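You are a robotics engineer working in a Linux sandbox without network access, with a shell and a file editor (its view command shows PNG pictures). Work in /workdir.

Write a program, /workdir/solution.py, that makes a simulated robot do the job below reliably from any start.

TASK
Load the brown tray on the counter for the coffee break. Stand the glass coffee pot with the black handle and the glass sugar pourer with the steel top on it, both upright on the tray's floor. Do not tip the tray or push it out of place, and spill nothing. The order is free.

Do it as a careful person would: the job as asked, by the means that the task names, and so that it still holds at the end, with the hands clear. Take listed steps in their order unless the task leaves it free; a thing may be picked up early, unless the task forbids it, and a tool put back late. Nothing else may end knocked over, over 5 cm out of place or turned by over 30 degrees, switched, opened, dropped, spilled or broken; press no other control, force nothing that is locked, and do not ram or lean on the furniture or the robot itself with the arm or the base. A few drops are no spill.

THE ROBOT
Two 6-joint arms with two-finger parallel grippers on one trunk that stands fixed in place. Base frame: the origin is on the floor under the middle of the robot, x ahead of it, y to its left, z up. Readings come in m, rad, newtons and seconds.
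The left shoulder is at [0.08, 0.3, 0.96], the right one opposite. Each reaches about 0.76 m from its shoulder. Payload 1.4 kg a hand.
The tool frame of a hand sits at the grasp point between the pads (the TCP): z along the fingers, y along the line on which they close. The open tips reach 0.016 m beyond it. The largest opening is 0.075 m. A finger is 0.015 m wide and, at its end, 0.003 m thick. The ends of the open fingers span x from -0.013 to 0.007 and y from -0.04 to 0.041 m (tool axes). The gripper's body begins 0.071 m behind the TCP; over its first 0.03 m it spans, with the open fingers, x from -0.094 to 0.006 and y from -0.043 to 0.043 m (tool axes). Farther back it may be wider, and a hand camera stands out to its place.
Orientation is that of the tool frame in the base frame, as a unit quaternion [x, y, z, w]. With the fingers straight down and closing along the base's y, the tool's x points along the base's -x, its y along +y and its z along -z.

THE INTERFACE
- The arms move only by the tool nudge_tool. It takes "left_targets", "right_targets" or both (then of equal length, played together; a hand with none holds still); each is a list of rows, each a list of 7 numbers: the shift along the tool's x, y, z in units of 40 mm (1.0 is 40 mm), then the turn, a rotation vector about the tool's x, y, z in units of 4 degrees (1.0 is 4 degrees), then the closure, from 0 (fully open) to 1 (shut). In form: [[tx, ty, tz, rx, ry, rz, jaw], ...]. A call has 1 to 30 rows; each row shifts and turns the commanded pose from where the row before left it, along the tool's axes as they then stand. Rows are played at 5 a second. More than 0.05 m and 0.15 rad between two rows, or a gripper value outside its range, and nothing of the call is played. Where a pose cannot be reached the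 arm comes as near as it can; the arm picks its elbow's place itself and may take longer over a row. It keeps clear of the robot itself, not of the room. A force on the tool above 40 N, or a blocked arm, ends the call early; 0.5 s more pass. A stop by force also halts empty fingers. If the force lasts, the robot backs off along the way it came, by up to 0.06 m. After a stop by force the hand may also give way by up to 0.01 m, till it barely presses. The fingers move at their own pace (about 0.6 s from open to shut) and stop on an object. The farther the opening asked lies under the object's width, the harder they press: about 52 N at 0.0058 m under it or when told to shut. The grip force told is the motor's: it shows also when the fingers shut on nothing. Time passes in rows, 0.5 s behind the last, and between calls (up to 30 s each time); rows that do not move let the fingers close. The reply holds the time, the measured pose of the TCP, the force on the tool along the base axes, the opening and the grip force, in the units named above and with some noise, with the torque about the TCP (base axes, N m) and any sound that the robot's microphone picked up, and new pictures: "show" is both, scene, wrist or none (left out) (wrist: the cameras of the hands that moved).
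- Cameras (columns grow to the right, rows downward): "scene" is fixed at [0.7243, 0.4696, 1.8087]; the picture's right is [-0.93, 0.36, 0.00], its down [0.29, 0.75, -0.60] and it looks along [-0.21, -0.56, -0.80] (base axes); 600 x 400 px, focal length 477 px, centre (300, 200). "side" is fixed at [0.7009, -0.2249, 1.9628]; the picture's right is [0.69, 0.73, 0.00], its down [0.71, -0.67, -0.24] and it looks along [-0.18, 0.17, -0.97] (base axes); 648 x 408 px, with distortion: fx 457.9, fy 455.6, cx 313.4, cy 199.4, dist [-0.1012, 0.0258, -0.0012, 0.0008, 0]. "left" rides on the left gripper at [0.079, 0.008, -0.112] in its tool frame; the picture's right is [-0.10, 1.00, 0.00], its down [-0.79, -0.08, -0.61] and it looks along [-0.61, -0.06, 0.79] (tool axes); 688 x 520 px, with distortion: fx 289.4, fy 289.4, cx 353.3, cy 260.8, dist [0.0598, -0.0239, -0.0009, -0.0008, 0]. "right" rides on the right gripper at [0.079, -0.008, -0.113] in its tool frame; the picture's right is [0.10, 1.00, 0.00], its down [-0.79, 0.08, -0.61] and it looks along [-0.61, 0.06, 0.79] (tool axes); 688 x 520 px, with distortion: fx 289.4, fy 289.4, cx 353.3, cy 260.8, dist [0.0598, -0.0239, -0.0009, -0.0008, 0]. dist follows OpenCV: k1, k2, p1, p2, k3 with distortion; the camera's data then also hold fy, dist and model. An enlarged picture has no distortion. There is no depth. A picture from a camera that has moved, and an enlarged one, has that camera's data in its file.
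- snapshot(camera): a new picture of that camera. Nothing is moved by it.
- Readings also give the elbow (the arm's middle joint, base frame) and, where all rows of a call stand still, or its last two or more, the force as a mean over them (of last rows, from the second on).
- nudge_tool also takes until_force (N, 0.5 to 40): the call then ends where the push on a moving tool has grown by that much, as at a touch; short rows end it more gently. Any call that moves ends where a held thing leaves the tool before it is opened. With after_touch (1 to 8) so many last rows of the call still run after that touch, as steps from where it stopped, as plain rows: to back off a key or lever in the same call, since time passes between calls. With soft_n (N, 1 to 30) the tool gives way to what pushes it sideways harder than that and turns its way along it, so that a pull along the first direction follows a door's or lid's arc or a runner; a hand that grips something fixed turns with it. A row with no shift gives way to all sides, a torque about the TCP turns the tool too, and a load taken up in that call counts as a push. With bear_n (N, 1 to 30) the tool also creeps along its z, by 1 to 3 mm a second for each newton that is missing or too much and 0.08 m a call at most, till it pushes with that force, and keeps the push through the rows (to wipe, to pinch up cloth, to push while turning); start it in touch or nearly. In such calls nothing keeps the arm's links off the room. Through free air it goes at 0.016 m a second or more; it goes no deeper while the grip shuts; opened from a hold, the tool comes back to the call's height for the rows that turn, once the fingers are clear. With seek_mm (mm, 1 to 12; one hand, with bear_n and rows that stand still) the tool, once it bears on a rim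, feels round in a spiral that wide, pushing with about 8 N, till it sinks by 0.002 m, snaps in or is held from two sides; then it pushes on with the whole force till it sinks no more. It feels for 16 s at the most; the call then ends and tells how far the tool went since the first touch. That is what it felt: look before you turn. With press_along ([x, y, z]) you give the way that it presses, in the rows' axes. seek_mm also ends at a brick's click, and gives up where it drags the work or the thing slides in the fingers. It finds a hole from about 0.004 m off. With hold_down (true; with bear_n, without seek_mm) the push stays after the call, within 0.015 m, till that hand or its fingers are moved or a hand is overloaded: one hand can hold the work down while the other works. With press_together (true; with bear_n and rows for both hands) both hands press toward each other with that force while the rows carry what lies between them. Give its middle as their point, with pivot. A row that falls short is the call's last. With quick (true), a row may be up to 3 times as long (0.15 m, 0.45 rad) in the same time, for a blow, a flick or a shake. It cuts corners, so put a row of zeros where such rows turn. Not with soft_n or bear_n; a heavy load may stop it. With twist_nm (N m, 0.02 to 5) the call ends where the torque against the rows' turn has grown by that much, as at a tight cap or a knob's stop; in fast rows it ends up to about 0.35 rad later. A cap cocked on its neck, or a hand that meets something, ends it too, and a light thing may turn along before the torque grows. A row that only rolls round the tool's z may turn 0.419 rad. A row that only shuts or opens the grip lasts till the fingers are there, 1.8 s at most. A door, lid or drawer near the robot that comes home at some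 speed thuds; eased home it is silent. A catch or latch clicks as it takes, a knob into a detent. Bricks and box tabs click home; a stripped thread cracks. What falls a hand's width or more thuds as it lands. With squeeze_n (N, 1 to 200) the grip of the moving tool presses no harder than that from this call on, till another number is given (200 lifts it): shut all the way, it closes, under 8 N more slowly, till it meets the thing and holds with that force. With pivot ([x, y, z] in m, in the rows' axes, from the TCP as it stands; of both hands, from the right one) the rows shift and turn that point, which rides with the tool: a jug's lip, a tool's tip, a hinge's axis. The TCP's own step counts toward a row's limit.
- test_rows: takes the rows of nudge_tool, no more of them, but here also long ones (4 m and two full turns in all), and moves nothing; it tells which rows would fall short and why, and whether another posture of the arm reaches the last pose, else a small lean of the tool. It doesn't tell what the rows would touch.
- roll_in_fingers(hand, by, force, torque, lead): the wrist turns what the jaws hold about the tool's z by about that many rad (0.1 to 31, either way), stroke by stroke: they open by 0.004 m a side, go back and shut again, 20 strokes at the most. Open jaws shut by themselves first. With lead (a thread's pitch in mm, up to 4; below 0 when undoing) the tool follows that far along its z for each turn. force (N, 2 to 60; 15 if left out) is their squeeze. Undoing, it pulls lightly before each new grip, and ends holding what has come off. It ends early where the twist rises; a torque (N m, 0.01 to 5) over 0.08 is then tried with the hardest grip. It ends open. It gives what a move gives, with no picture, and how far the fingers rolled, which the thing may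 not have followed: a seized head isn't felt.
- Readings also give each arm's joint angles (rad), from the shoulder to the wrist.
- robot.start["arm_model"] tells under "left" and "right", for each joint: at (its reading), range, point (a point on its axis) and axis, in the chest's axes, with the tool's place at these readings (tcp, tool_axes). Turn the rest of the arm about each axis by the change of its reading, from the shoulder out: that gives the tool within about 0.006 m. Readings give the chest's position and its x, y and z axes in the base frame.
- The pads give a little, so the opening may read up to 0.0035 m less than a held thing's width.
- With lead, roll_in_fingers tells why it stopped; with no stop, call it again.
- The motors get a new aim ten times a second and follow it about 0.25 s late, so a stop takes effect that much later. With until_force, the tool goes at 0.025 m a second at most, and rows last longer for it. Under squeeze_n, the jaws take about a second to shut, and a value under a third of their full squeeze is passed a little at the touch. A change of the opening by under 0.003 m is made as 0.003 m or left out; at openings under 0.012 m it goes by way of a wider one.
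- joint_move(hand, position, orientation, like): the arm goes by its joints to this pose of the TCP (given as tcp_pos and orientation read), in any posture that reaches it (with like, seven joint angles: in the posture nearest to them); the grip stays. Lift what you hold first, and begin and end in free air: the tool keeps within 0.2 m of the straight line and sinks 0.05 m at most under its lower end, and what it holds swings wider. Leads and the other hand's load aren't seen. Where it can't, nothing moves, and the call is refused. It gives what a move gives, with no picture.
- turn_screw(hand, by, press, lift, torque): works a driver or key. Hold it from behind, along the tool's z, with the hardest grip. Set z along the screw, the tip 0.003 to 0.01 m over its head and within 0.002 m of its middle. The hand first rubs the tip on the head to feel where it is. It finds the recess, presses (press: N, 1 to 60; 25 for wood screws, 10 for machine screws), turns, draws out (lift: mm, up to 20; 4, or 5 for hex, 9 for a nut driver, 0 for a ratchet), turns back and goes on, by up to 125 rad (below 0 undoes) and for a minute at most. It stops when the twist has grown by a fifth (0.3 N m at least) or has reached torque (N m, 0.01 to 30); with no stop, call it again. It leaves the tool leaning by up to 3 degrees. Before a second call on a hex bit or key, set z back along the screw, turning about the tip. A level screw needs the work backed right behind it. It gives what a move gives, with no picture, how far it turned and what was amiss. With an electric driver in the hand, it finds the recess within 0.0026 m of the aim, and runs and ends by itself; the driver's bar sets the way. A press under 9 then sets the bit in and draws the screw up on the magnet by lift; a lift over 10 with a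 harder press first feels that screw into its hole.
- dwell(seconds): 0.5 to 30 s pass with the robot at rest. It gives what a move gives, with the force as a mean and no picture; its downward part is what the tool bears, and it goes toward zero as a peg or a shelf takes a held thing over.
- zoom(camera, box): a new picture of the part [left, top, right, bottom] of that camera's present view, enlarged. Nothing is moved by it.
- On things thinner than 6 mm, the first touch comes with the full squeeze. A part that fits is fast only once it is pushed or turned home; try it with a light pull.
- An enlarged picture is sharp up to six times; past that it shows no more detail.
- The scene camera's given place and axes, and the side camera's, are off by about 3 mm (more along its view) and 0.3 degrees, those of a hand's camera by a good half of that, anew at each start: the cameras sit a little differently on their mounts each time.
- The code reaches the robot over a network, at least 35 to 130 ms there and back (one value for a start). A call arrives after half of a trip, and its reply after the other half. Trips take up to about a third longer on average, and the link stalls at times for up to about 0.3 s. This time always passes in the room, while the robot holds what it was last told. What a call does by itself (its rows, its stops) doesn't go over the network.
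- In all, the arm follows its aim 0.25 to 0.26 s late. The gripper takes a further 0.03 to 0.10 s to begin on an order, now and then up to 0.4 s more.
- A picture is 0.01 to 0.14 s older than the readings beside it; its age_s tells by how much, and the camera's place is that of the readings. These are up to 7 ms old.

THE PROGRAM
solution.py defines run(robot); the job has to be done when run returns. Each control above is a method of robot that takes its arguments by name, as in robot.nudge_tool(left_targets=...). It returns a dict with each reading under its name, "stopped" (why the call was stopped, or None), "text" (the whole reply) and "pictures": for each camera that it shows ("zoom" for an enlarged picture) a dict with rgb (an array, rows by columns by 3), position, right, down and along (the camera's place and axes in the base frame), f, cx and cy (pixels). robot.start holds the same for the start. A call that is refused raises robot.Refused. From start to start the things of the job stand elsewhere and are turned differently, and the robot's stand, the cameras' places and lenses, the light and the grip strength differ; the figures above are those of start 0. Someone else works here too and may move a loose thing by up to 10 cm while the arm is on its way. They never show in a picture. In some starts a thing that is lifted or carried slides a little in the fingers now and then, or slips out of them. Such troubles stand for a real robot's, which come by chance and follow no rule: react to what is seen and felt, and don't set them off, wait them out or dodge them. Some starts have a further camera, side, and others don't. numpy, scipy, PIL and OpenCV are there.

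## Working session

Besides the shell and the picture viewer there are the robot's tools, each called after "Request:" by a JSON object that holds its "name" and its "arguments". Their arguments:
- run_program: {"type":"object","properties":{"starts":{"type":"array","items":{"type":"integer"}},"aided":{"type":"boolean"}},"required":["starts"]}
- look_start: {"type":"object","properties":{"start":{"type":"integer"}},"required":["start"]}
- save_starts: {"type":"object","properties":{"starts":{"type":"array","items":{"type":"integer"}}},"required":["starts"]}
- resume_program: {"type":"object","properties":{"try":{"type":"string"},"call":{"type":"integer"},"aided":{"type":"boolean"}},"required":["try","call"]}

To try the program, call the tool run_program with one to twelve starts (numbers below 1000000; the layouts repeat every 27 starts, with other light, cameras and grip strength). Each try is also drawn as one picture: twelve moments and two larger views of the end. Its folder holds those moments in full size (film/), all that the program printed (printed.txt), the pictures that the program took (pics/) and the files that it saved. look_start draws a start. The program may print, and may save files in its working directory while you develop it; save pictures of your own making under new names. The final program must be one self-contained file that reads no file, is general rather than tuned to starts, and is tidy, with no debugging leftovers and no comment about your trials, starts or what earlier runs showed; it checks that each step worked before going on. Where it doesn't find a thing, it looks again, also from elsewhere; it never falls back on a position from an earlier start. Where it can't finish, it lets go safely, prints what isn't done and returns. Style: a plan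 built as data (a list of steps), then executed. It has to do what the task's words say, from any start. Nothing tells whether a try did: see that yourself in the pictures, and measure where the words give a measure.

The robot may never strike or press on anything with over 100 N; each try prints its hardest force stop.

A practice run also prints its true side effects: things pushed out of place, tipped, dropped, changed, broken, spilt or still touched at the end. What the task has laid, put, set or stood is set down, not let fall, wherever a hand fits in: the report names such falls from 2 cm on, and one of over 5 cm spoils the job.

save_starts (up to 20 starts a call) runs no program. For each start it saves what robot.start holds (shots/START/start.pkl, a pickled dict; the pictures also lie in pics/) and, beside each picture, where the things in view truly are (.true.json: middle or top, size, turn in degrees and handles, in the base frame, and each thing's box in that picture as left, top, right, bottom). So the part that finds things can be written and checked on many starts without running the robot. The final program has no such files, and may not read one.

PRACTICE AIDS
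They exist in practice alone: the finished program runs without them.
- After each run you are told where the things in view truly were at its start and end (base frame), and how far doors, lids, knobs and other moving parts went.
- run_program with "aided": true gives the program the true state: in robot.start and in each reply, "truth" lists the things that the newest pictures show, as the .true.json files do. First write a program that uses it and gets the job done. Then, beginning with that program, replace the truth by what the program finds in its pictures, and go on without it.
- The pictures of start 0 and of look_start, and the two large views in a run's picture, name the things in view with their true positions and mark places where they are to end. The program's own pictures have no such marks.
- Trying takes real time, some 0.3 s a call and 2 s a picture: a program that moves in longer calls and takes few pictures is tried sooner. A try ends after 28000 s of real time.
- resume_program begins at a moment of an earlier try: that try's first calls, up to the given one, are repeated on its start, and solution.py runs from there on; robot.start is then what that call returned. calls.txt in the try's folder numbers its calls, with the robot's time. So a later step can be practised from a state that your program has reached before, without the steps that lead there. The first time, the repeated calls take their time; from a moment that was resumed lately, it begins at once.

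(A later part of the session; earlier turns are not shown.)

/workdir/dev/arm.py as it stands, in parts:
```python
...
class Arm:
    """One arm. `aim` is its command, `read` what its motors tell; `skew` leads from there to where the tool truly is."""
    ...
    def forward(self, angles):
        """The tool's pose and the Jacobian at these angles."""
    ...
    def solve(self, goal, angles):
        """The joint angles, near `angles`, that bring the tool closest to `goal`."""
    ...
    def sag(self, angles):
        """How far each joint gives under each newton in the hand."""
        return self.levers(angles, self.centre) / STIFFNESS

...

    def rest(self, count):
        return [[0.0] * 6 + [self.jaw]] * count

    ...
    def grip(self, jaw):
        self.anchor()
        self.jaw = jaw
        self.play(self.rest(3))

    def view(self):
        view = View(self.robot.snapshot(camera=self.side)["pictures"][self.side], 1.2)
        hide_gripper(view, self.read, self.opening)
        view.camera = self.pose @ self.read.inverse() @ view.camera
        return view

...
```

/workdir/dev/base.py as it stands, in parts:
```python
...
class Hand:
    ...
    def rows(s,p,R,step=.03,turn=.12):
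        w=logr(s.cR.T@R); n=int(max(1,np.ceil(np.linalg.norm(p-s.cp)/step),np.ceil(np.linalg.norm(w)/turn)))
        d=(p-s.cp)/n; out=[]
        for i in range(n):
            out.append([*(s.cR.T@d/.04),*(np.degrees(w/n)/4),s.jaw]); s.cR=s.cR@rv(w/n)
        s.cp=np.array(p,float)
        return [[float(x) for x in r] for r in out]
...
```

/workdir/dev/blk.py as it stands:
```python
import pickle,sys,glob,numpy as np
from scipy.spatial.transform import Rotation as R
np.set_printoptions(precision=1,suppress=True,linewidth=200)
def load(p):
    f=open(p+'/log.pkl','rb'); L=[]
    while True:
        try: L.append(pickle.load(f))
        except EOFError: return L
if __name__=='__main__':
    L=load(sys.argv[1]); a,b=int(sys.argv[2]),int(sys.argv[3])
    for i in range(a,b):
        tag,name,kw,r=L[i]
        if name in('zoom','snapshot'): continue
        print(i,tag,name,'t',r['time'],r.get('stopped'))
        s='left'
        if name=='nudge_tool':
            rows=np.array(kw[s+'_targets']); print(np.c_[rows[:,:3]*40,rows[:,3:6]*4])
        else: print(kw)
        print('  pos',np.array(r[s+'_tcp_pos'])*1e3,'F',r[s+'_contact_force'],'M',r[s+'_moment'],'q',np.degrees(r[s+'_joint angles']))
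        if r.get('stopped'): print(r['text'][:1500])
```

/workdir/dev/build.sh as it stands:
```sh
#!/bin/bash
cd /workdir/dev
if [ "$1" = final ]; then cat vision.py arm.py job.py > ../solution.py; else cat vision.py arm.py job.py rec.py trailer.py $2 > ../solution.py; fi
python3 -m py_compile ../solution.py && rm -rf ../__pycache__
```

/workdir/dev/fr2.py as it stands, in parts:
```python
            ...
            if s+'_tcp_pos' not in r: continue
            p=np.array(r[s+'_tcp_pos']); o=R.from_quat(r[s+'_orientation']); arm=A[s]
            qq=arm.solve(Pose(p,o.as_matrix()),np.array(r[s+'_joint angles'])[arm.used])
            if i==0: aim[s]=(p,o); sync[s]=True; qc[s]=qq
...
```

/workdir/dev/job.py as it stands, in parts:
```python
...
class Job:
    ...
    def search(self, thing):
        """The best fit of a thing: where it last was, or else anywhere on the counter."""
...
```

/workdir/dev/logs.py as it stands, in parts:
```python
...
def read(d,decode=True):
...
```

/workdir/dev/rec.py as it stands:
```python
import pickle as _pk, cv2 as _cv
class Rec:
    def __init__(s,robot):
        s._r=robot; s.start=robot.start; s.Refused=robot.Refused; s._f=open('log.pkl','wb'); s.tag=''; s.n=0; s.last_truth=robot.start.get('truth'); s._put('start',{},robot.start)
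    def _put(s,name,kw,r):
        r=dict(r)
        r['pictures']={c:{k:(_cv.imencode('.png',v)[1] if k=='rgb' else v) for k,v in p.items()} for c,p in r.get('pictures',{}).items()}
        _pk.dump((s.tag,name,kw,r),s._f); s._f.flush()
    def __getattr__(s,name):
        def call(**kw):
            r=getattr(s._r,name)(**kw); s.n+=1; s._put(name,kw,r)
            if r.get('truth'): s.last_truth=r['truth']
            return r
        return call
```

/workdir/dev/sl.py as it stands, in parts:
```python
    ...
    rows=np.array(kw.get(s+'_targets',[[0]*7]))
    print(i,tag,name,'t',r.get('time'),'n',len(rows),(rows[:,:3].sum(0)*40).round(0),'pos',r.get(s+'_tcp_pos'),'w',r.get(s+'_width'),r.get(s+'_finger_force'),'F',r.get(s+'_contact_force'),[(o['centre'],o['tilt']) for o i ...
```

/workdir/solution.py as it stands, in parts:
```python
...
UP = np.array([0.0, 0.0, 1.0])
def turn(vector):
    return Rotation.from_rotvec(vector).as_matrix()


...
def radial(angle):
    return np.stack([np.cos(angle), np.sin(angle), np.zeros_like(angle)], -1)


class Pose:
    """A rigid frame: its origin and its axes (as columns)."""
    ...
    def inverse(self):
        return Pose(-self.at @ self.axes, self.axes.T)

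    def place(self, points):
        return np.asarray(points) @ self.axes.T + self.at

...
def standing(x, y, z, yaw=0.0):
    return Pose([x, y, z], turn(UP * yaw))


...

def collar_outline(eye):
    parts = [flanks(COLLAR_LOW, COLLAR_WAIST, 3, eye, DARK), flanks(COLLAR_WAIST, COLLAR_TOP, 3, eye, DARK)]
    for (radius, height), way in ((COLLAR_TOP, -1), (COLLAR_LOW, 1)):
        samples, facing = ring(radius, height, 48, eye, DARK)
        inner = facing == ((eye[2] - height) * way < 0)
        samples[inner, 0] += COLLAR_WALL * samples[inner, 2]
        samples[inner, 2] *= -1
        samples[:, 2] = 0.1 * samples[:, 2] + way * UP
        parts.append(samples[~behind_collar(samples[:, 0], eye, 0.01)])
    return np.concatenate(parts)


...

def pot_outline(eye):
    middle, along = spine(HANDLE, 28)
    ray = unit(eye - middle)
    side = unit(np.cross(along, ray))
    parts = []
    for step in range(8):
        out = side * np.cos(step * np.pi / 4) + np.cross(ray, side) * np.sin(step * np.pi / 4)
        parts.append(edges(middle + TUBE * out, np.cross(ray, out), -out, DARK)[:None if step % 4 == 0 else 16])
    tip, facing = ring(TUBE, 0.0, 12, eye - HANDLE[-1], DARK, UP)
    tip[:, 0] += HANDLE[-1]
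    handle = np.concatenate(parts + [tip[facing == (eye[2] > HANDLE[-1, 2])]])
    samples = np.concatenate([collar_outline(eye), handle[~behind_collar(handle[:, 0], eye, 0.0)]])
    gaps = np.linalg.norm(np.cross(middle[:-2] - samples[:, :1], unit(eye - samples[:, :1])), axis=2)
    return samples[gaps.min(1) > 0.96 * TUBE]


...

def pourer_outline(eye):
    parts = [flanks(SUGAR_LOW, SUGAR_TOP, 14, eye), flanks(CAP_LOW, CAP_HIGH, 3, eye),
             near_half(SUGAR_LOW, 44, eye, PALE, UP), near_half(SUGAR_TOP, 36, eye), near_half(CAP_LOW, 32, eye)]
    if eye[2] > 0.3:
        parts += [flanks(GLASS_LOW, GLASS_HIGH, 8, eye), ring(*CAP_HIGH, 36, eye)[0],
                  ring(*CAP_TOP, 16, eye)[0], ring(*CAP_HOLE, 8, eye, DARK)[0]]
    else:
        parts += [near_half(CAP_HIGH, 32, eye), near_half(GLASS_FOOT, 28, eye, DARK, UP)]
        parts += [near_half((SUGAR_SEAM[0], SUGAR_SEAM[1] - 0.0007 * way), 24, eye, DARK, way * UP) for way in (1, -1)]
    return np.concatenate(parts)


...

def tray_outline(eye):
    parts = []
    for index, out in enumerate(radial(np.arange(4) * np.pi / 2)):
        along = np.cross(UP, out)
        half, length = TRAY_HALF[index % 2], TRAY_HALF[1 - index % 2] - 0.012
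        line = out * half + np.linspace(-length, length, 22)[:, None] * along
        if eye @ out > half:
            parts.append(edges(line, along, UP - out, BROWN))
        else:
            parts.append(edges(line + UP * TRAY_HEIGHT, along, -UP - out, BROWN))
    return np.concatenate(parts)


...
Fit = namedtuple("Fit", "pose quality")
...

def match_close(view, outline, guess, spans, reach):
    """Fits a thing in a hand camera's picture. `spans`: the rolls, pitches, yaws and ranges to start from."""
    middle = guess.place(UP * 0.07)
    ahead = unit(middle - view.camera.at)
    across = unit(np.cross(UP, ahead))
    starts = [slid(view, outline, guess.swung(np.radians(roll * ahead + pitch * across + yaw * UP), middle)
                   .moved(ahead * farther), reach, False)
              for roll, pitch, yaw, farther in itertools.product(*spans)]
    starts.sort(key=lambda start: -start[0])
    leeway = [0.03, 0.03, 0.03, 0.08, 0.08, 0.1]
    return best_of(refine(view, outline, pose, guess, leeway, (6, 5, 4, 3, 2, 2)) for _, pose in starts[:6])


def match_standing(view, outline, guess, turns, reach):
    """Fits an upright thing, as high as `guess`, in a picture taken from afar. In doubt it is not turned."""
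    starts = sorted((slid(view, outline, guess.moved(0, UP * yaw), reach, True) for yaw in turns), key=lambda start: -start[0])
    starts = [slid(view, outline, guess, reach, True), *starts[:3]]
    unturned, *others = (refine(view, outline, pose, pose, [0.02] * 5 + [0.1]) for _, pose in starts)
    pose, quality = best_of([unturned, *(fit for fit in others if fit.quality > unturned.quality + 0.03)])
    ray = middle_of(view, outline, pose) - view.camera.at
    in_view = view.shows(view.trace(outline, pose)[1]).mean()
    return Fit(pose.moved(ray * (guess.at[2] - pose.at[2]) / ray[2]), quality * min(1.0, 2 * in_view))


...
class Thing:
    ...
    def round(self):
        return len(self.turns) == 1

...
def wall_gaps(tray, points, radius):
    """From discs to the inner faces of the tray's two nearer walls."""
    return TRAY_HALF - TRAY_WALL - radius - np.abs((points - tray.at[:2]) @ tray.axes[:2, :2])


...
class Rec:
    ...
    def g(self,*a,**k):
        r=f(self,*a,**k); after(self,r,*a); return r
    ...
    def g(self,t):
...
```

Request:
{"name": "run_program", "arguments": {"starts": [4,7,25,10,15,19], "aided": true}}

```text
start 4: the program crashed; ended at 1 s after 1 calls; force stops 0; side effects: none; picture: runs/016_start4/film.png
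truly, at the start (base frame, m): glass carafe middle [0.602, 0.14, 0.982], turned 180.0 degrees; fruit tray middle [0.649, -0.212, 0.925], turned 0.0 degrees; sugar pourer middle [0.666, -0.397, 0.977], turned -177.0 degrees; dishwasher start key middle [0.474, -0.156, 0.826], slid to -0.0 (shut 0.0, open 0.002); dishwasher cancel key middle [0.474, -0.086, 0.826], slid to -0.0 (shut 0.0, open 0.002)
truly, at the end (base frame, m): glass carafe middle [0.602, 0.14, 0.982], turned 180.0 degrees; fruit tray middle [0.649, -0.212, 0.925], turned 0.0 degrees; sugar pourer middle [0.666, -0.397, 0.977], turned -177.0 degrees; dishwasher start key middle [0.474, -0.156, 0.826], slid to -0.0 (shut 0.0, open 0.002); dishwasher cancel key middle [0.474, -0.086, 0.826], slid to -0.0 (shut 0.0, open 0.002)
truly, parts that move: dishwasher start key slides from 0 (shut) to 2 (open) mm: -0 at the start, -0 to -0 on the way, -0 at the end; dishwasher cancel key slides from 0 (shut) to 2 (open) mm: -0 at the start, -0 to -0 on the way, -0 at the end
Traceback (most recent call last):
  File "solution.py", line 1122, in run
    _run(Rec(robot))
    ~~~~^^^^^^^^^^^^
  File "solution.py", line 1035, in run
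    failed = execute(job, steps)
  File "solution.py", line 1024, in execute
    step.action(step.thing)
    ~~~~~~~~~~~^^^^^^^^^^^^
  File "solution.py", line 888, in raise_hands
    arm.move(Pose([min(arm.pose.at[0], 0.36), arm.pose.at[1], COUNTER + 0.09], arm.pose.axes), 0.03)
    ~~~~~~~~^^^^^^^^^^^^^^^^^^^^^^^^^^^^^^^^^^^^^^^^^^^^^^^^^^^^^^^^^^^^^^^^^^^^^^^^^^^^^^^^^^^^^^^^
  File "solution.py", line 1081, in g
    r=f(self,*a,**k); after(self,r,*a); return r
  File "solution.py", line 566, in move
    rows = self.rows_through(aims, pace) + self.rest(2)
                                           ~~~~~~~~~^^^
TypeError: 'numpy.ndarray' object is not callable

start 7: the program crashed; ended at 1 s after 1 calls; force stops 0; side effects: none; picture: runs/016_start7/film.png
truly, at the start (base frame, m): glass carafe middle [0.602, 0.24, 0.982], turned 180.0 degrees; fruit tray middle [0.624, 0.041, 0.925], turned 176.0 degrees; sugar pourer middle [0.584, -0.148, 0.977], turned -95.0 degrees; dishwasher start key middle [0.474, -0.056, 0.826], slid to -0.0 (shut 0.0, open 0.002); dishwasher cancel key middle [0.474, 0.014, 0.826], slid to -0.0 (shut 0.0, open 0.002); spoon middle [0.726, -0.518, 0.751], turned -80.0 degrees
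truly, at the end (base frame, m): glass carafe middle [0.602, 0.24, 0.982], turned 180.0 degrees; fruit tray middle [0.624, 0.041, 0.925], turned 176.0 degrees; sugar pourer middle [0.584, -0.148, 0.977], turned -95.0 degrees; dishwasher start key middle [0.474, -0.056, 0.826], slid to -0.0 (shut 0.0, open 0.002); dishwasher cancel key middle [0.474, 0.014, 0.826], slid to -0.0 (shut 0.0, open 0.002); spoon middle [0.726, -0.518, 0.751], turned -80.0 degrees
truly, parts that move: dishwasher start key slides from 0 (shut) to 2 (open) mm: -0 at the start, -0 to -0 on the way, -0 at the end; dishwasher cancel key slides from 0 (shut) to 2 (open) mm: -0 at the start, -0 to -0 on the way, -0 at the end
Traceback (most recent call last):
  File "solution.py", line 1122, in run
    _run(Rec(robot))
    ~~~~^^^^^^^^^^^^
  File "solution.py", line 1035, in run
    failed = execute(job, steps)
  File "solution.py", line 1024, in execute
    step.action(step.thing)
    ~~~~~~~~~~~^^^^^^^^^^^^
  File "solution.py", line 888, in raise_hands
    arm.move(Pose([min(arm.pose.at[0], 0.36), arm.pose.at[1], COUNTER + 0.09], arm.pose.axes), 0.03)
    ~~~~~~~~^^^^^^^^^^^^^^^^^^^^^^^^^^^^^^^^^^^^^^^^^^^^^^^^^^^^^^^^^^^^^^^^^^^^^^^^^^^^^^^^^^^^^^^^
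  File "solution.py", line 1081, in g
    r=f(self,*a,**k); after(self,r,*a); return r
  File "solution.py", line 566, in move
    rows = self.rows_through(aims, pace) + self.rest(2)
                                           ~~~~~~~~~^^^
TypeError: 'numpy.ndarray' object is not callable

start 25: the program crashed; ended at 1 s after 1 calls; force stops 0; side effects: none; picture: runs/016_start25/film.png
truly, at the start (base frame, m): glass carafe middle [0.602, 0.14, 0.982], turned 180.0 degrees; fruit tray middle [0.643, -0.07, 0.925], turned -76.0 degrees; sugar pourer middle [0.729, -0.294, 0.977], turned -7.0 degrees; dishwasher start key middle [0.474, -0.156, 0.826], slid to -0.0 (shut 0.0, open 0.002); dishwasher cancel key middle [0.474, -0.086, 0.826], slid to -0.0 (shut 0.0, open 0.002)
truly, at the end (base frame, m): glass carafe middle [0.602, 0.14, 0.982], turned 180.0 degrees; fruit tray middle [0.643, -0.07, 0.925], turned -76.0 degrees; sugar pourer middle [0.729, -0.294, 0.977], turned -7.0 degrees; dishwasher start key middle [0.474, -0.156, 0.826], slid to -0.0 (shut 0.0, open 0.002); dishwasher cancel key middle [0.474, -0.086, 0.826], slid to -0.0 (shut 0.0, open 0.002)
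truly, parts that move: dishwasher start key slides from 0 (shut) to 2 (open) mm: -0 at the start, -0 to -0 on the way, -0 at the end; dishwasher cancel key slides from 0 (shut) to 2 (open) mm: -0 at the start, -0 to -0 on the way, -0 at the end
Traceback (most recent call last):
  File "solution.py", line 1122, in run
    _run(Rec(robot))
    ~~~~^^^^^^^^^^^^
  File "solution.py", line 1035, in run
    failed = execute(job, steps)
  File "solution.py", line 1024, in execute
    step.action(step.thing)
    ~~~~~~~~~~~^^^^^^^^^^^^
  File "solution.py", line 888, in raise_hands
    arm.move(Pose([min(arm.pose.at[0], 0.36), arm.pose.at[1], COUNTER + 0.09], arm.pose.axes), 0.03)
    ~~~~~~~~^^^^^^^^^^^^^^^^^^^^^^^^^^^^^^^^^^^^^^^^^^^^^^^^^^^^^^^^^^^^^^^^^^^^^^^^^^^^^^^^^^^^^^^^
  File "solution.py", line 1081, in g
    r=f(self,*a,**k); after(self,r,*a); return r
  File "solution.py", line 566, in move
    rows = self.rows_through(aims, pace) + self.rest(2)
                                           ~~~~~~~~~^^^
TypeError: 'numpy.ndarray' object is not callable

start 10: the program crashed; ended at 1 s after 1 calls; force stops 0; side effects: none; picture: runs/016_start10/film.png
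truly, at the start (base frame, m): glass carafe middle [0.602, 0.19, 0.982], turned 180.0 degrees; fruit tray middle [0.611, -0.092, 0.925], turned 4.0 degrees; sugar pourer middle [0.567, -0.274, 0.977], turned -53.0 degrees; dishwasher cancel key middle [0.474, -0.036, 0.826], slid to -0.0 (shut 0.0, open 0.002)
truly, at the end (base frame, m): glass carafe middle [0.602, 0.19, 0.982], turned 180.0 degrees; fruit tray middle [0.611, -0.092, 0.925], turned 4.0 degrees; sugar pourer middle [0.567, -0.274, 0.977], turned -53.0 degrees; dishwasher cancel key middle [0.474, -0.036, 0.826], slid to -0.0 (shut 0.0, open 0.002)
truly, parts that move: dishwasher cancel key slides from 0 (shut) to 2 (open) mm: -0 at the start, -0 to -0 on the way, -0 at the end
Traceback (most recent call last):
  File "solution.py", line 1122, in run
    _run(Rec(robot))
    ~~~~^^^^^^^^^^^^
  File "solution.py", line 1035, in run
    failed = execute(job, steps)
  File "solution.py", line 1024, in execute
    step.action(step.thing)
    ~~~~~~~~~~~^^^^^^^^^^^^
  File "solution.py", line 888, in raise_hands
    arm.move(Pose([min(arm.pose.at[0], 0.36), arm.pose.at[1], COUNTER + 0.09], arm.pose.axes), 0.03)
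    ~~~~~~~~^^^^^^^^^^^^^^^^^^^^^^^^^^^^^^^^^^^^^^^^^^^^^^^^^^^^^^^^^^^^^^^^^^^^^^^^^^^^^^^^^^^^^^^^
  File "solution.py", line 1081, in g
    r=f(self,*a,**k); after(self,r,*a); return r
  File "solution.py", line 566, in move
    rows = self.rows_through(aims, pace) + self.rest(2)
                                           ~~~~~~~~~^^^
TypeError: 'numpy.ndarray' object is not callable

start 15: the program crashed; ended at 1 s after 1 calls; force stops 0; side effects: none; picture: runs/016_start15/film.png
truly, at the start (base frame, m): glass carafe middle [0.652, 0.19, 0.982], turned 180.0 degrees; fruit tray middle [0.67, -0.069, 0.925], turned 93.0 degrees; sugar pourer middle [0.615, -0.258, 0.977], turned 104.0 degrees; dishwasher start key middle [0.524, -0.106, 0.826], slid to -0.0 (shut 0.0, open 0.002); dishwasher cancel key middle [0.524, -0.036, 0.826], slid to -0.0 (shut 0.0, open 0.002)
truly, at the end (base frame, m): glass carafe middle [0.652, 0.19, 0.982], turned 180.0 degrees; fruit tray middle [0.67, -0.069, 0.925], turned 93.0 degrees; sugar pourer middle [0.615, -0.258, 0.977], turned 104.0 degrees; dishwasher start key middle [0.524, -0.106, 0.826], slid to -0.0 (shut 0.0, open 0.002); dishwasher cancel key middle [0.524, -0.036, 0.826], slid to -0.0 (shut 0.0, open 0.002)
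truly, parts that move: dishwasher start key slides from 0 (shut) to 2 (open) mm: -0 at the start, -0 to -0 on the way, -0 at the end; dishwasher cancel key slides from 0 (shut) to 2 (open) mm: -0 at the start, -0 to -0 on the way, -0 at the end
Traceback (most recent call last):
  File "solution.py", line 1122, in run
    _run(Rec(robot))
    ~~~~^^^^^^^^^^^^
  File "solution.py", line 1035, in run
    failed = execute(job, steps)
  File "solution.py", line 1024, in execute
    step.action(step.thing)
    ~~~~~~~~~~~^^^^^^^^^^^^
  File "solution.py", line 888, in raise_hands
    arm.move(Pose([min(arm.pose.at[0], 0.36), arm.pose.at[1], COUNTER + 0.09], arm.pose.axes), 0.03)
    ~~~~~~~~^^^^^^^^^^^^^^^^^^^^^^^^^^^^^^^^^^^^^^^^^^^^^^^^^^^^^^^^^^^^^^^^^^^^^^^^^^^^^^^^^^^^^^^^
  File "solution.py", line 1081, in g
    r=f(self,*a,**k); after(self,r,*a); return r
  File "solution.py", line 566, in move
    rows = self.rows_through(aims, pace) + self.rest(2)
                                           ~~~~~~~~~^^^
TypeError: 'numpy.ndarray' object is not callable

start 19: the program crashed; ended at 1 s after 1 calls; force stops 0; side effects: none; picture: runs/016_start19/film.png
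truly, at the start (base frame, m): glass carafe middle [0.602, 0.24, 0.982], turned 180.0 degrees; fruit tray middle [0.633, -0.004, 0.925], turned -67.0 degrees; sugar pourer middle [0.607, -0.203, 0.977], turned 168.0 degrees; dishwasher start key middle [0.474, -0.056, 0.826], slid to -0.0 (shut 0.0, open 0.002); dishwasher cancel key middle [0.474, 0.014, 0.826], slid to -0.0 (shut 0.0, open 0.002); spoon middle [0.726, -0.518, 0.751], turned -80.0 degrees
truly, at the end (base frame, m): glass carafe middle [0.602, 0.24, 0.982], turned 180.0 degrees; fruit tray middle [0.633, -0.004, 0.925], turned -67.0 degrees; sugar pourer middle [0.607, -0.203, 0.977], turned 168.0 degrees; dishwasher start key middle [0.474, -0.056, 0.826], slid to -0.0 (shut 0.0, open 0.002); dishwasher cancel key middle [0.474, 0.014, 0.826], slid to -0.0 (shut 0.0, open 0.002); spoon middle [0.726, -0.518, 0.751], turned -80.0 degrees
truly, parts that move: dishwasher start key slides from 0 (shut) to 2 (open) mm: -0 at the start, -0 to -0 on the way, -0 at the end; dishwasher cancel key slides from 0 (shut) to 2 (open) mm: -0 at the start, -0 to -0 on the way, -0 at the end
Traceback (most recent call last):
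  File "solution.py", line 1122, in run
    _run(Rec(robot))
    ~~~~^^^^^^^^^^^^
  File "solution.py", line 1035, in run
    failed = execute(job, steps)
  File "solution.py", line 1024, in execute
    step.action(step.thing)
    ~~~~~~~~~~~^^^^^^^^^^^^
  File "solution.py", line 888, in raise_hands
    arm.move(Pose([min(arm.pose.at[0], 0.36), arm.pose.at[1], COUNTER + 0.09], arm.pose.axes), 0.03)
    ~~~~~~~~^^^^^^^^^^^^^^^^^^^^^^^^^^^^^^^^^^^^^^^^^^^^^^^^^^^^^^^^^^^^^^^^^^^^^^^^^^^^^^^^^^^^^^^^
  File "solution.py", line 1081, in g
    r=f(self,*a,**k); after(self,r,*a); return r
  File "solution.py", line 566, in move
    rows = self.rows_through(aims, pace) + self.rest(2)
                                           ~~~~~~~~~^^^
TypeError: 'numpy.ndarray' object is not callable
```

```bash
cd /workdir/dev && sed -i 's/def rest(self, count)/def pause(self, count)/; s/self\.rest(2)/self.pause(2)/; s/self\.rest(3)/self.pause(3)/' arm.py && cat > mock.py <<'E'
"""Offline smoke test: ideal arm with sag, vision stubbed from a true state."""
import sys,glob,pickle,json,os,random
os.chdir('/tmp')
src=open('/workdir/solution.py').read()
G={}; exec(compile(src,'solution.py','exec'),G); globals().update({k:v for k,v in G.items() if not k.startswith('__')})
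class Mock:
    class Refused(Exception): pass
    def __init__(s,n,trouble):
        s.start=pickle.load(open(f'/workdir/shots/{n}/start.pkl','rb')); s.trouble=trouble; T={}
        for f in glob.glob(f'/workdir/shots/{n}/pics/*.true.json'):
            j=json.load(open(f)); j=j if isinstance(j,list) else j.get('things',j.get('truth'))
            for o in j: T[o['name']]=o
        def tp(o):
            y=np.radians(o['yaw']); c=np.array(o['centre'])
            if o['name']=='glass carafe': c=c-.03*radial(np.array(y))
            return standing(c[0],c[1],.91,y)
        s.P={G['tray_outline']:tp(T['fruit tray']),G['pot_outline']:tp(T['glass carafe']),G['pourer_outline']:tp(T['sugar pourer'])}
        s.A={k:Arm(s,k) for k in('left','right')}; s.aim={k:a.read for k,a in s.A.items()}; s.at=dict(s.aim); s.w={k:.075 for k in s.A}; s.held={}; s.n=0; s.t=0
    def reply(s,stopped=None):
        r={'stopped':stopped,'text':'','pictures':{},'time':s.t}; s.n+=1
        for k,a in s.A.items():
            a.angles=a.solve(s.at[k],a.angles); q=np.zeros(7); q[a.used]=a.angles
            r.update({k+'_tcp_pos':s.at[k].at,k+'_orientation':Rotation.from_matrix(s.at[k].axes).as_quat(),k+'_joint angles':q,k+'_width':s.w[k],k+'_elbow':s.start[k+'_elbow']})
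        return r
    def settle(s,k):
        a=s.A[k]; q=a.solve(s.aim[k],a.angles)
        if k in s.held:
            o,h=s.held[k]; a.centre=h.place(UP*.07)
            for W in np.linspace(3.3 if o is G['pot_outline'] else 4.25,0,30):
                t=a.forward(q-W*a.sag(q-W*a.sag(q)))[0]; s.P[o]=t@h
                if s.P[o].at[2]>=.91+.004*(wall_gaps(s.P[G['tray_outline']],s.P[o].at[:2],0).min()>0): break
            s.at[k]=t
        else: s.at[k]=a.forward(q)[0]
    def joint_move(s,hand,position,orientation,like):
        s.aim[hand]=Pose(position,Rotation.from_quat(orientation).as_matrix()); s.settle(hand); return s.reply()
    def nudge_tool(s,**kw):
        (key,rows),=kw.items(); k=key.split('_')[0]; assert 1<=len(rows)<=30; json.dumps(rows); s.t+=.5+.2*len(rows)
        for r in rows:
            assert np.linalg.norm(r[:3])*.04<=.05 and np.radians(np.linalg.norm(r[3:6])*4)<=.15,r
            s.aim[k]=s.aim[k]@Pose(np.array(r[:3])*.04,turn(np.radians(r[3:6])*4))
        s.settle(k); stop=None
        if rows[-1][6]==0: s.w[k]=.075; s.held.pop(k,None)
        elif s.w[k]==.075:
            s.w[k]=0
            for o,w in((G['pot_outline'],.016),(G['pourer_outline'],.061)):
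                if np.linalg.norm((s.P[o].at-s.at[k].at)[:2])<.08: s.held[k]=(o,s.at[k].inverse()@s.P[o]); s.w[k]=w
        elif k in s.held and random.random()<s.trouble:
            stop='trouble'; s.aim[k]=s.at[k]
            if random.random()<.5:
                o,_=s.held.pop(k); s.w[k]=0; s.P[o]=standing(*s.P[o].at[:2],.91,s.P[o].yaw)
            s.settle(k)
        return s.reply(stop)
    def snapshot(s,camera):
        p=dict(s.start['pictures'][camera]); p['rgb']=p['rgb'][:40,:40]; return {'pictures':{camera:p}}
    def zoom(s,camera,box): json.dumps(box); return {'pictures':{'zoom':s.snapshot(camera)['pictures'][camera]}}
for n,trouble in eval(sys.argv[1]):
    M=Mock(n,trouble); random.seed(n)
    def seen(o): return M.P[G['pot_outline'] if o is G['collar_outline'] else o]
    G['match_standing']=lambda v,o,g,*a:Fit(seen(o),.7 if np.linalg.norm(seen(o).at-g.at)<.04 else .1)
    G['match_close']=G['refine']=lambda v,o,g,*a:Fit(Pose(seen(o).at,g.axes) if o is G['pourer_outline'] else seen(o),.7)
    G['sweep']=lambda v,o,*a:[seen(o)]
    G['run'](M); print(n,M.n,'calls',round(M.t),'s',[(1e3*wall_gaps(M.P[G['tray_outline']],M.P[G[o]].at[:2],r)).round() for o,r in(('pot_outline',.0585),('pourer_outline',.034))])
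E
./build.sh final && python3 mock.py "[(4,0),(7,0.1),(5,0.6)]" 2>&1 | tail -40; ./build.sh dev && python3 mock.py "[(4,0)]" 2>&1 | tail -5
```

```text
Both things stand on the tray.
4 36 calls 92 s [array([35., 10.]), array([13., 13.])]
set_down: trouble
carry: trouble
lift: trouble
lift: trouble
Both things stand on the tray.
7 51 calls 114 s [array([39., 12.]), array([10., 10.])]
lift: trouble
set_down: trouble
Both things stand on the tray.
5 46 calls 104 s [array([16., 16.]), array([16., 16.])]
Both things stand on the tray.
4 36 calls 92 s [array([35., 10.]), array([13., 13.])]
```

Request:
{"name": "run_program", "arguments": {"starts": [4,7,25,10,15,19], "aided": true}}

```text
start 4: the program ran to its end; ended at 261 s after 142 calls; force stops 0; side effects: fruit tray was pushed out of place; picture: runs/017_start4/film.png
truly, at the start (base frame, m): glass carafe middle [0.602, 0.14, 0.982], turned 180.0 degrees; fruit tray middle [0.649, -0.212, 0.925], turned 0.0 degrees; sugar pourer middle [0.666, -0.397, 0.977], turned -177.0 degrees; dishwasher start key middle [0.474, -0.156, 0.826], slid to -0.0 (shut 0.0, open 0.002); dishwasher cancel key middle [0.474, -0.086, 0.826], slid to -0.0 (shut 0.0, open 0.002)
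truly, at the end (base frame, m): glass carafe middle [0.602, 0.136, 0.982], turned -179.0 degrees; fruit tray middle [0.601, -0.163, 0.925], turned 0.0 degrees; sugar pourer middle [0.666, -0.397, 0.977], turned -177.0 degrees; dishwasher start key middle [0.474, -0.156, 0.826], slid to -0.0 (shut 0.0, open 0.002); dishwasher cancel key middle [0.474, -0.086, 0.826], slid to -0.0 (shut 0.0, open 0.002)
truly, parts that move: dishwasher start key slides from 0 (shut) to 2 (open) mm: -0 at the start, -0 to -0 on the way, -0 at the end; dishwasher cancel key slides from 0 (shut) to 2 (open) mm: -0 at the start, -0 to -0 on the way, -0 at the end; carafe brewer lid turns from 0 (shut) to 75 (open) degrees: -0 at the start, -0 to -0 on the way, -0 at the end; carafe brewer twelve oz key slides from 0 (shut) to 2 (open) mm: -0 at the start, -0 to -0 on the way, -0 at the end; carafe brewer sixteen oz key slides from 0 (shut) to 2 (open) mm: -0 at the start, -0 to -0 on the way, -0 at the end; carafe brewer twenty-two oz key slides from 0 (shut) to 2 (open) mm: -0 at the start, -0 to -0 on the way, -0 at the end; pod brewer lid turns from 0 (shut) to 75 (open) degrees: -0 at the start, -0 to -0 on the way, -0 at the end; pod brewer six oz key slides from 0 (shut) to 2 (open) mm: -0 at the start, -0 to -0 on the way, -0 at the end
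set_down: stopped in row 7 (left hand): the arm was blocked; the commanded pose is now the measured one
lift: stopped in row 19 (left hand): the arm was blocked; the commanded pose is now the measured one
set_down: stopped in row 8 (left hand): the arm was blocked; the commanded pose is now the measured one
set_down: stopped in row 5 (left hand): the arm was blocked; the commanded pose is now the measured one
lift: stopped in row 19 (left hand): the arm was blocked; the commanded pose is now the measured one
lift: stopped in row 18 (left hand): the arm was blocked; the commanded pose is now the measured one
lift: stopped in row 17 (left hand): the arm was blocked; the commanded pose is now the measured one
lift: stopped in row 18 (left hand): the arm was blocked; the commanded pose is now the measured one
carry: stopped in row 12 (left hand): the arm was blocked; the commanded pose is now the measured one
line_up: stopped in row 8 (left hand): the arm was blocked; the commanded pose is now the measured one
lift: stopped in row 19 (left hand): the arm was blocked; the commanded pose is now the measured one
set_down: stopped in row 7 (left hand): the arm was blocked; the commanded pose is now the measured one
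Not on the tray: coffee pot, sugar pourer

start 7: the program ran to its end; ended at 406 s after 293 calls; force stops 0; side effects: none; picture: runs/017_start7/film.png
truly, at the start (base frame, m): glass carafe middle [0.602, 0.24, 0.982], turned 180.0 degrees; fruit tray middle [0.624, 0.041, 0.925], turned 176.0 degrees; sugar pourer middle [0.584, -0.148, 0.977], turned -95.0 degrees; dishwasher start key middle [0.474, -0.056, 0.826], slid to -0.0 (shut 0.0, open 0.002); dishwasher cancel key middle [0.474, 0.014, 0.826], slid to -0.0 (shut 0.0, open 0.002); spoon middle [0.726, -0.518, 0.751], turned -80.0 degrees
truly, at the end (base frame, m): glass carafe middle [0.63, 0.069, 0.986], turned 156.0 degrees; fruit tray middle [0.625, 0.045, 0.925], turned 176.0 degrees; sugar pourer middle [0.563, 0.005, 0.981], turned -93.0 degrees; dishwasher start key middle [0.474, -0.056, 0.826], slid to -0.0 (shut 0.0, open 0.002); dishwasher cancel key middle [0.474, 0.014, 0.826], slid to -0.0 (shut 0.0, open 0.002)
truly, parts that move: dishwasher start key slides from 0 (shut) to 2 (open) mm: -0 at the start, -0 to -0 on the way, -0 at the end; dishwasher cancel key slides from 0 (shut) to 2 (open) mm: -0 at the start, -0 to -0 on the way, -0 at the end; carafe brewer lid turns from 0 (shut) to 75 (open) degrees: -0 at the start, -0 to -0 on the way, -0 at the end; carafe brewer twelve oz key slides from 0 (shut) to 2 (open) mm: -0 at the start, -0 to -0 on the way, -0 at the end; carafe brewer sixteen oz key slides from 0 (shut) to 2 (open) mm: -0 at the start, -0 to -0 on the way, -0 at the end; carafe brewer twenty-two oz key slides from 0 (shut) to 2 (open) mm: -0 at the start, -0 to -0 on the way, -0 at the end; pod brewer lid turns from 0 (shut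) to 75 (open) degrees: -0 at the start, -0 to -0 on the way, -0 at the end; pod brewer six oz key slides from 0 (shut) to 2 (open) mm: -0 at the start, -0 to -0 on the way, -0 at the end
carry: stopped in row 6 (left hand): the arm was blocked; the commanded pose is now the measured one
lift: stopped in row 18 (left hand): the arm was blocked; the commanded pose is now the measured one
lift: stopped in row 18 (left hand): the arm was blocked; the commanded pose is now the measured one
carry: stopped in row 9 (left hand): the arm was blocked; the commanded pose is now the measured one
set_down: stopped in row 5 (left hand): the arm was blocked; the commanded pose is now the measured one
lift: stopped in row 18 (right hand): the held thing left the tool; the commanded pose is now the measured one
line_up: the sugar pourer does not come over its place
line_up: the sugar pourer does not come over its place
line_up: the sugar pourer does not come over its place
line_up: the sugar pourer does not come over its place
Both things stand on the tray.

start 25: the program ran to its end; ended at 170 s after 101 calls; force stops 0; side effects: none; picture: runs/017_start25/film.png
truly, at the start (base frame, m): glass carafe middle [0.602, 0.14, 0.982], turned 180.0 degrees; fruit tray middle [0.643, -0.07, 0.925], turned -76.0 degrees; sugar pourer middle [0.729, -0.294, 0.977], turned -7.0 degrees; dishwasher start key middle [0.474, -0.156, 0.826], slid to -0.0 (shut 0.0, open 0.002); dishwasher cancel key middle [0.474, -0.086, 0.826], slid to -0.0 (shut 0.0, open 0.002)
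truly, at the end (base frame, m): glass carafe middle [0.634, -0.027, 0.986], turned 169.0 degrees; fruit tray middle [0.643, -0.07, 0.925], turned -76.0 degrees; sugar pourer middle [0.618, -0.134, 0.981], turned 20.0 degrees; dishwasher start key middle [0.474, -0.156, 0.826], slid to -0.0 (shut 0.0, open 0.002); dishwasher cancel key middle [0.474, -0.086, 0.826], slid to -0.0 (shut 0.0, open 0.002)
truly, parts that move: dishwasher start key slides from 0 (shut) to 2 (open) mm: -0 at the start, -0 to -0 on the way, -0 at the end; dishwasher cancel key slides from 0 (shut) to 2 (open) mm: -0 at the start, -0 to -0 on the way, -0 at the end; carafe brewer lid turns from 0 (shut) to 75 (open) degrees: -0 at the start, -0 to -0 on the way, -0 at the end; carafe brewer twelve oz key slides from 0 (shut) to 2 (open) mm: -0 at the start, -0 to -0 on the way, -0 at the end; carafe brewer sixteen oz key slides from 0 (shut) to 2 (open) mm: -0 at the start, -0 to -0 on the way, -0 at the end; carafe brewer twenty-two oz key slides from 0 (shut) to 2 (open) mm: -0 at the start, -0 to -0 on the way, -0 at the end; pod brewer lid turns from 0 (shut) to 75 (open) degrees: -0 at the start, -0 to -0 on the way, -0 at the end; pod brewer six oz key slides from 0 (shut) to 2 (open) mm: -0 at the start, -0 to -0 on the way, -0 at the end
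Both things stand on the tray.

start 10: the program ran to its end; ended at 221 s after 131 calls; force stops 0; side effects: none; picture: runs/017_start10/film.png
truly, at the start (base frame, m): glass carafe middle [0.602, 0.19, 0.982], turned 180.0 degrees; fruit tray middle [0.611, -0.092, 0.925], turned 4.0 degrees; sugar pourer middle [0.567, -0.274, 0.977], turned -53.0 degrees; dishwasher cancel key middle [0.474, -0.036, 0.826], slid to -0.0 (shut 0.0, open 0.002)
truly, at the end (base frame, m): glass carafe middle [0.611, -0.06, 0.986], turned 166.0 degrees; fruit tray middle [0.611, -0.092, 0.925], turned 4.0 degrees; sugar pourer middle [0.557, -0.141, 0.981], turned -35.0 degrees; dishwasher start key middle [0.474, -0.106, 0.826], slid to -0.0 (shut 0.0, open 0.002)
truly, parts that move: dishwasher cancel key slides from 0 (shut) to 2 (open) mm: -0 at the start, -0 to -0 on the way, -0 at the end; dishwasher start key slides from 0 (shut) to 2 (open) mm: -0 at the start, -0 to -0 on the way, -0 at the end; carafe brewer lid turns from 0 (shut) to 75 (open) degrees: -0 at the start, -0 to -0 on the way, -0 at the end; carafe brewer twelve oz key slides from 0 (shut) to 2 (open) mm: -0 at the start, -0 to -0 on the way, -0 at the end; carafe brewer sixteen oz key slides from 0 (shut) to 2 (open) mm: -0 at the start, -0 to -0 on the way, -0 at the end; carafe brewer twenty-two oz key slides from 0 (shut) to 2 (open) mm: -0 at the start, -0 to -0 on the way, -0 at the end; pod brewer lid turns from 0 (shut) to 75 (open) degrees: -0 at the start, -0 to -0 on the way, -0 at the end; pod brewer six oz key slides from 0 (shut) to 2 (open) mm: -0 at the start, -0 to -0 on the way, -0 at the end
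lift: stopped in row 16 (left hand): the held thing left the tool; the commanded pose is now the measured one
Both things stand on the tray.

start 15: the program ran to its end; ended at 164 s after 103 calls; force stops 0; side effects: none; picture: runs/017_start15/film.png
truly, at the start (base frame, m): glass carafe middle [0.652, 0.19, 0.982], turned 180.0 degrees; fruit tray middle [0.67, -0.069, 0.925], turned 93.0 degrees; sugar pourer middle [0.615, -0.258, 0.977], turned 104.0 degrees; dishwasher start key middle [0.524, -0.106, 0.826], slid to -0.0 (shut 0.0, open 0.002); dishwasher cancel key middle [0.524, -0.036, 0.826], slid to -0.0 (shut 0.0, open 0.002)
truly, at the end (base frame, m): glass carafe middle [0.667, -0.026, 0.986], turned 155.0 degrees; fruit tray middle [0.67, -0.069, 0.925], turned 93.0 degrees; sugar pourer middle [0.631, -0.127, 0.981], turned 120.0 degrees; dishwasher start key middle [0.524, -0.106, 0.826], slid to -0.0 (shut 0.0, open 0.002); dishwasher cancel key middle [0.524, -0.036, 0.826], slid to -0.0 (shut 0.0, open 0.002)
truly, parts that move: dishwasher start key slides from 0 (shut) to 2 (open) mm: -0 at the start, -0 to -0 on the way, -0 at the end; dishwasher cancel key slides from 0 (shut) to 2 (open) mm: -0 at the start, -0 to -0 on the way, -0 at the end; carafe brewer lid turns from 0 (shut) to 75 (open) degrees: -0 at the start, -0 to -0 on the way, -0 at the end; carafe brewer twelve oz key slides from 0 (shut) to 2 (open) mm: -0 at the start, -0 to -0 on the way, -0 at the end; carafe brewer sixteen oz key slides from 0 (shut) to 2 (open) mm: -0 at the start, -0 to -0 on the way, -0 at the end; carafe brewer twenty-two oz key slides from 0 (shut) to 2 (open) mm: -0 at the start, -0 to -0 on the way, -0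 at the end; pod brewer lid turns from 0 (shut) to 75 (open) degrees: -0 at the start, -0 to -0 on the way, -0 at the end; pod brewer six oz key slides from 0 (shut) to 2 (open) mm: -0 at the start, -0 to -0 on the way, -0 at the end
Both things stand on the tray.

start 19: the program ran to its end; ended at 202 s after 122 calls; force stops 0; side effects: none; picture: runs/017_start19/film.png
truly, at the start (base frame, m): glass carafe middle [0.602, 0.24, 0.982], turned 180.0 degrees; fruit tray middle [0.633, -0.004, 0.925], turned -67.0 degrees; sugar pourer middle [0.607, -0.203, 0.977], turned 168.0 degrees; dishwasher start key middle [0.474, -0.056, 0.826], slid to -0.0 (shut 0.0, open 0.002); dishwasher cancel key middle [0.474, 0.014, 0.826], slid to -0.0 (shut 0.0, open 0.002); spoon middle [0.726, -0.518, 0.751], turned -80.0 degrees
truly, at the end (base frame, m): glass carafe middle [0.622, 0.037, 0.986], turned 172.0 degrees; fruit tray middle [0.633, -0.004, 0.925], turned -67.0 degrees; sugar pourer middle [0.618, -0.072, 0.981], turned -168.0 degrees; dishwasher start key middle [0.474, -0.056, 0.826], slid to -0.0 (shut 0.0, open 0.002); dishwasher cancel key middle [0.474, 0.014, 0.826], slid to -0.0 (shut 0.0, open 0.002)
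truly, parts that move: dishwasher start key slides from 0 (shut) to 2 (open) mm: -0 at the start, -0 to -0 on the way, -0 at the end; dishwasher cancel key slides from 0 (shut) to 2 (open) mm: -0 at the start, -0 to -0 on the way, -0 at the end; carafe brewer lid turns from 0 (shut) to 75 (open) degrees: -0 at the start, -0 to -0 on the way, -0 at the end; carafe brewer twelve oz key slides from 0 (shut) to 2 (open) mm: -0 at the start, -0 to -0 on the way, -0 at the end; carafe brewer sixteen oz key slides from 0 (shut) to 2 (open) mm: -0 at the start, -0 to -0 on the way, -0 at the end; carafe brewer twenty-two oz key slides from 0 (shut) to 2 (open) mm: -0 at the start, -0 to -0 on the way, -0 at the end; pod brewer lid turns from 0 (shut) to 75 (open) degrees: -0 at the start, -0 to -0 on the way, -0 at the end; pod brewer six oz key slides from 0 (shut) to 2 (open) mm: -0 at the start, -0 to -0 on the way, -0 at the end
approach: the coffee pot has moved
Both things stand on the tray.
```

```bash
cd /workdir/dev && grep -m1 -B1 GRASP ../runs/017_start*/diag.txt | grep home | cut -c9-; cat > blk4.py <<'E'
import pickle,sys,glob,re,numpy as np,types
from scipy.spatial.transform import Rotation as R
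from blk import load
np.set_printoptions(precision=0,suppress=True,linewidth=200)
for d in sys.argv[1:]:
    L=load('../runs/'+d); aim={}; read={}; tprev=0
    for i,(tag,name,kw,r) in enumerate(L):
        for s in('left','right'):
            if s+'_tcp_pos' not in r: continue
            p=np.array(r[s+'_tcp_pos']); o=R.from_quat(r[s+'_orientation'])
            if i==0: aim[s]=(p,o)
            if name=='joint_move' and kw['hand']==s: aim[s]=(np.array(kw['position']),R.from_quat(kw['orientation']))
            if name=='nudge_tool' and s+'_targets' in kw:
                rows=np.array(kw[s+'_targets']); a,b=aim[s]; a0,b0=a,b; st=r.get('stopped')
                m=re.search(r'row (\d+)',st or ''); n=int(m.group(1)) if m else len(rows)
                for row in rows[:n]:
                    a1=a; a=a+b.apply(row[:3]*.04); b=b*R.from_rotvec(np.radians(row[3:6]*4))
                p0,o0=read[s]
                if 0.005<r[s+'_width']<0.07 and s=='left' and i<110:
                    print(d[4:],i,tag[:6],'%d/%d'%(n,len(rows)),'lag0',(a0-p0)*1e3,'cmd',(a-a0)*1e3,'last',(a-a1)*1e3,'lag',(a-p)*1e3,'%.1f'%np.degrees((b*o.inv()).magnitude()),'BLOCK' if st else '')
                aim[s]=(a,b)
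            read[s]=(p,o)
E
python3 blk4.py 017_start4 017_start7 017_start15 | cut -c1-150
```

```text
017_start10/diag.txt-   home [0.55] skew [-9.7  0.6  7.  -1.3 -2.2  1.8]
017_start15/diag.txt-   home [0.6] skew [-6.2 -6.7 12.7 -3.2 -2.9  0. ]
017_start19/diag.txt-   home [0.58] skew [ 6.5  4.1 -9.4  4.   1.7 -0.2]
017_start25/diag.txt-   home [0.53] skew [ 3.4  4.7 -7.8  0.1  1.8  0.6]
017_start4/diag.txt-   home [0.6] skew [ 14.1   4.1 -21.2   2.1   3.9  -0.9]
017_start7/diag.txt-   home [0.52] skew [  2.2   1.2 -22.6   3.9   4.4   0.1]
start4 30 grasp  3/3 lag0 [ 0. -1.  1.] cmd [0. 0. 0.] last [0. 0. 0.] lag [ 0. -1.  1.] 0.2 
start4 33 lift c 20/20 lag0 [ 0. -1.  1.] cmd [ 4. -2. 86.] last [ 1. -0. -5.] lag [ 5. -1. 41.] 7.7 
start4 35 lift c 7/7 lag0 [ 5. -1. 41.] cmd [-0.  1.  1.] last [ 3. -1. -3.] lag [ 4. -2. 43.] 7.9 
start4 37 carry  19/19 lag0 [ 4. -2. 43.] cmd [  -8. -158.    4.] last [-1.  4.  5.] lag [ 5. -2. 45.] 8.0 
start4 39 carry  16/16 lag0 [ 5. -2. 45.] cmd [  -2. -129.    5.] last [-0.  4.  8.] lag [ 2. -4. 51.] 8.1 
start4 47 set_do 7/7 lag0 [ 2. -4. 51.] cmd [-4. -9. -0.] last [-1.  3.  8.] lag [ 6. -5. 78.] 13.4 BLOCK
start4 50 lift c 19/19 lag0 [1. 0. 1.] cmd [-7.  7. 81.] last [ 2. -3. -8.] lag [ 4. -3. 68.] 11.1 BLOCK
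start4 53 lift c 16/16 lag0 [ 0. -0.  0.] cmd [-3.  1. 68.] last [ 3. -2. -7.] lag [ 2. -3. 54.] 8.5 
start4 55 carry  7/7 lag0 [ 2. -3. 54.] cmd [ 21. -17.   2.] last [-3.  0.  8.] lag [ 3. -1. 50.] 8.4 
start4 63 set_do 6/6 lag0 [ 3. -1. 50.] cmd [ 1.  1. -1.] last [-0. -3. -4.] lag [ 3. -0. 56.] 8.8 
start4 65 set_do 8/8 lag0 [ 3. -0. 56.] cmd [  1.  -1. -24.] last [ 1. -3. -7.] lag [ 7. -1. 69.] 11.1 BLOCK
start4 68 lift c 22/22 lag0 [0. 0. 1.] cmd [-2.  2. 93.] last [ 1. -1. -7.] lag [ 2. -1. 54.] 8.4 
start4 70 carry  5/5 lag0 [ 2. -1. 54.] cmd [11. -4.  2.] last [-3.  1.  8.] lag [ 3.  0. 50.] 8.1 
start4 78 set_do 5/5 lag0 [ 3.  0. 50.] cmd [ 2.  1. -4.] last [-1. -1.  2.] lag [ 9. -3. 82.] 14.0 BLOCK
start4 81 lift c 19/19 lag0 [1. 1. 1.] cmd [-7.  9. 86.] last [ 2. -3. -8.] lag [ 7. -5. 79.] 13.5 BLOCK
start4 84 lift c 18/18 lag0 [3. 0. 8.] cmd [-5.  7. 79.] last [ 1. -3. -7.] lag [ 7. -4. 74.] 12.8 BLOCK
start4 87 lift c 17/17 lag0 [ 3. -2. 13.] cmd [-4.  5. 73.] last [ 2. -2. -7.] lag [ 7. -6. 78.] 13.7 BLOCK
start4 90 lift c 18/18 lag0 [ 3. -1.  9.] cmd [-4.  7. 77.] last [ 1. -3. -6.] lag [ 7. -6. 76.] 13.4 BLOCK
start4 93 lift c 18/18 lag0 [ 3. -1. 10.] cmd [-4.  6. 75.] last [ 2. -3. -5.] lag [ 4. -2. 50.] 8.6 
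start4 95 carry  12/12 lag0 [ 4. -2. 50.] cmd [ 64. -60.   6.] last [-3.  1.  9.] lag [ 8. -5. 83.] 14.8 BLOCK
start4 98 lift c 19/19 lag0 [0. 0. 5.] cmd [-7. 10. 81.] last [ 2. -2. -8.] lag [ 2. -1. 55.] 8.6 
start4 100 carry  6/6 lag0 [ 2. -1. 55.] cmd [ 15. -15.   1.] last [-1.  2.  9.] lag [ 2. -0. 51.] 8.3 
start7 31 grasp  3/3 lag0 [1. 0. 0.] cmd [0. 0. 0.] last [0. 0. 0.] lag [1. 1. 0.] 0.3 
start7 34 lift c 20/20 lag0 [1. 1. 0.] cmd [ 5. -2. 89.] last [ 2.  0. -9.] lag [ 6. -0. 44.] 8.1 
start7 36 carry  18/18 lag0 [ 6. -0. 44.] cmd [  29. -150.    3.] last [-2.  3.  5.] lag [ 5. -3. 46.] 8.1 
start7 38 carry  6/6 lag0 [ 5. -3. 46.] cmd [-4.  1. -2.] last [ 3.  0. -5.] lag [10. -5. 76.] 13.7 BLOCK
start7 41 lift c 18/18 lag0 [0. 0. 1.] cmd [-5.  2. 76.] last [ 2. -1. -4.] lag [12. -4. 75.] 13.8 BLOCK
start7 44 lift c 18/18 lag0 [0. 0. 1.] cmd [-6.  2. 74.] last [ 2. -1. -4.] lag [12. -4. 74.] 13.7 BLOCK
start7 47 lift c 18/18 lag0 [ 0. -0.  1.] cmd [-6.  1. 73.] last [ 2. -1. -3.] lag [ 5. -2. 47.] 8.4 
start7 49 carry  9/9 lag0 [ 5. -2. 47.] cmd [ 51. -18.   3.] last [-3.  1.  5.] lag [13. -5. 75.] 14.1 BLOCK
start7 52 lift c 18/18 lag0 [ 0. -0.  1.] cmd [-7.  2. 75.] last [ 3. -1. -4.] lag [ 5. -2. 49.] 8.5 
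start7 54 carry  6/6 lag0 [ 5. -2. 49.] cmd [20. -7.  1.] last [-3.  1.  5.] lag [ 5. -2. 48.] 8.4 
start7 62 set_do 5/5 lag0 [ 5. -2. 48.] cmd [-0. -5.  0.] last [-3.  2.  0.] lag [12. -5. 76.] 14.2 BLOCK
start7 65 lift c 18/18 lag0 [0. 0. 1.] cmd [-7.  2. 80.] last [ 3. -1. -4.] lag [ 5. -2. 50.] 8.8 
start7 67 carry  6/6 lag0 [ 5. -2. 50.] cmd [15. -8.  2.] last [-2.  2.  5.] lag [ 5. -2. 48.] 8.3 
start7 75 set_do 7/7 lag0 [ 5. -2. 48.] cmd [ 0. -0. -5.] last [-1.  0.  5.] lag [ 4. -2. 46.] 8.0 
start7 77 set_do 11/11 lag0 [ 4. -2. 46.] cmd [  1.  -1. -26.] last [-1.  0.  5.] lag [ 6. -3. 48.] 8.2 
start7 79 set_do 13/13 lag0 [ 6. -3. 48.] cmd [ -5.   2. -59.] last [-1.  0. -5.] lag [-0.  1.  3.] 0.4 
start15 30 grasp  3/3 lag0 [1. 1. 1.] cmd [0. 0. 0.] last [0. 0. 0.] lag [0. 1. 1.] 0.2 
start15 33 lift c 21/21 lag0 [0. 1. 1.] cmd [ 8. -2. 88.] last [ 1. -0. -5.] lag [ 9. -1. 45.] 8.0 
start15 35 carry  10/10 lag0 [ 9. -1. 45.] cmd [  6. -67.   3.] last [-1.  3.  6.] lag [ 9. -3. 46.] 8.2 
start15 37 carry  17/17 lag0 [ 9. -3. 46.] cmd [  15. -139.    5.] last [-1.  3.  8.] lag [ 7. -4. 52.] 8.6 
start15 45 set_do 6/6 lag0 [ 7. -4. 52.] cmd [ 0.  2. -1.] last [ 1. -2. -8.] lag [ 7. -4. 53.] 8.6 
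start15 47 set_do 9/9 lag0 [ 7. -4. 53.] cmd [  1.  -0. -24.] last [ 2. -1. -7.] lag [ 9. -5. 51.] 8.5 
start15 49 set_do 14/14 lag0 [ 9. -5. 51.] cmd [ -9.   4. -64.] last [-1.  1. -5.] lag [1. 0. 1.] 0.3 
```

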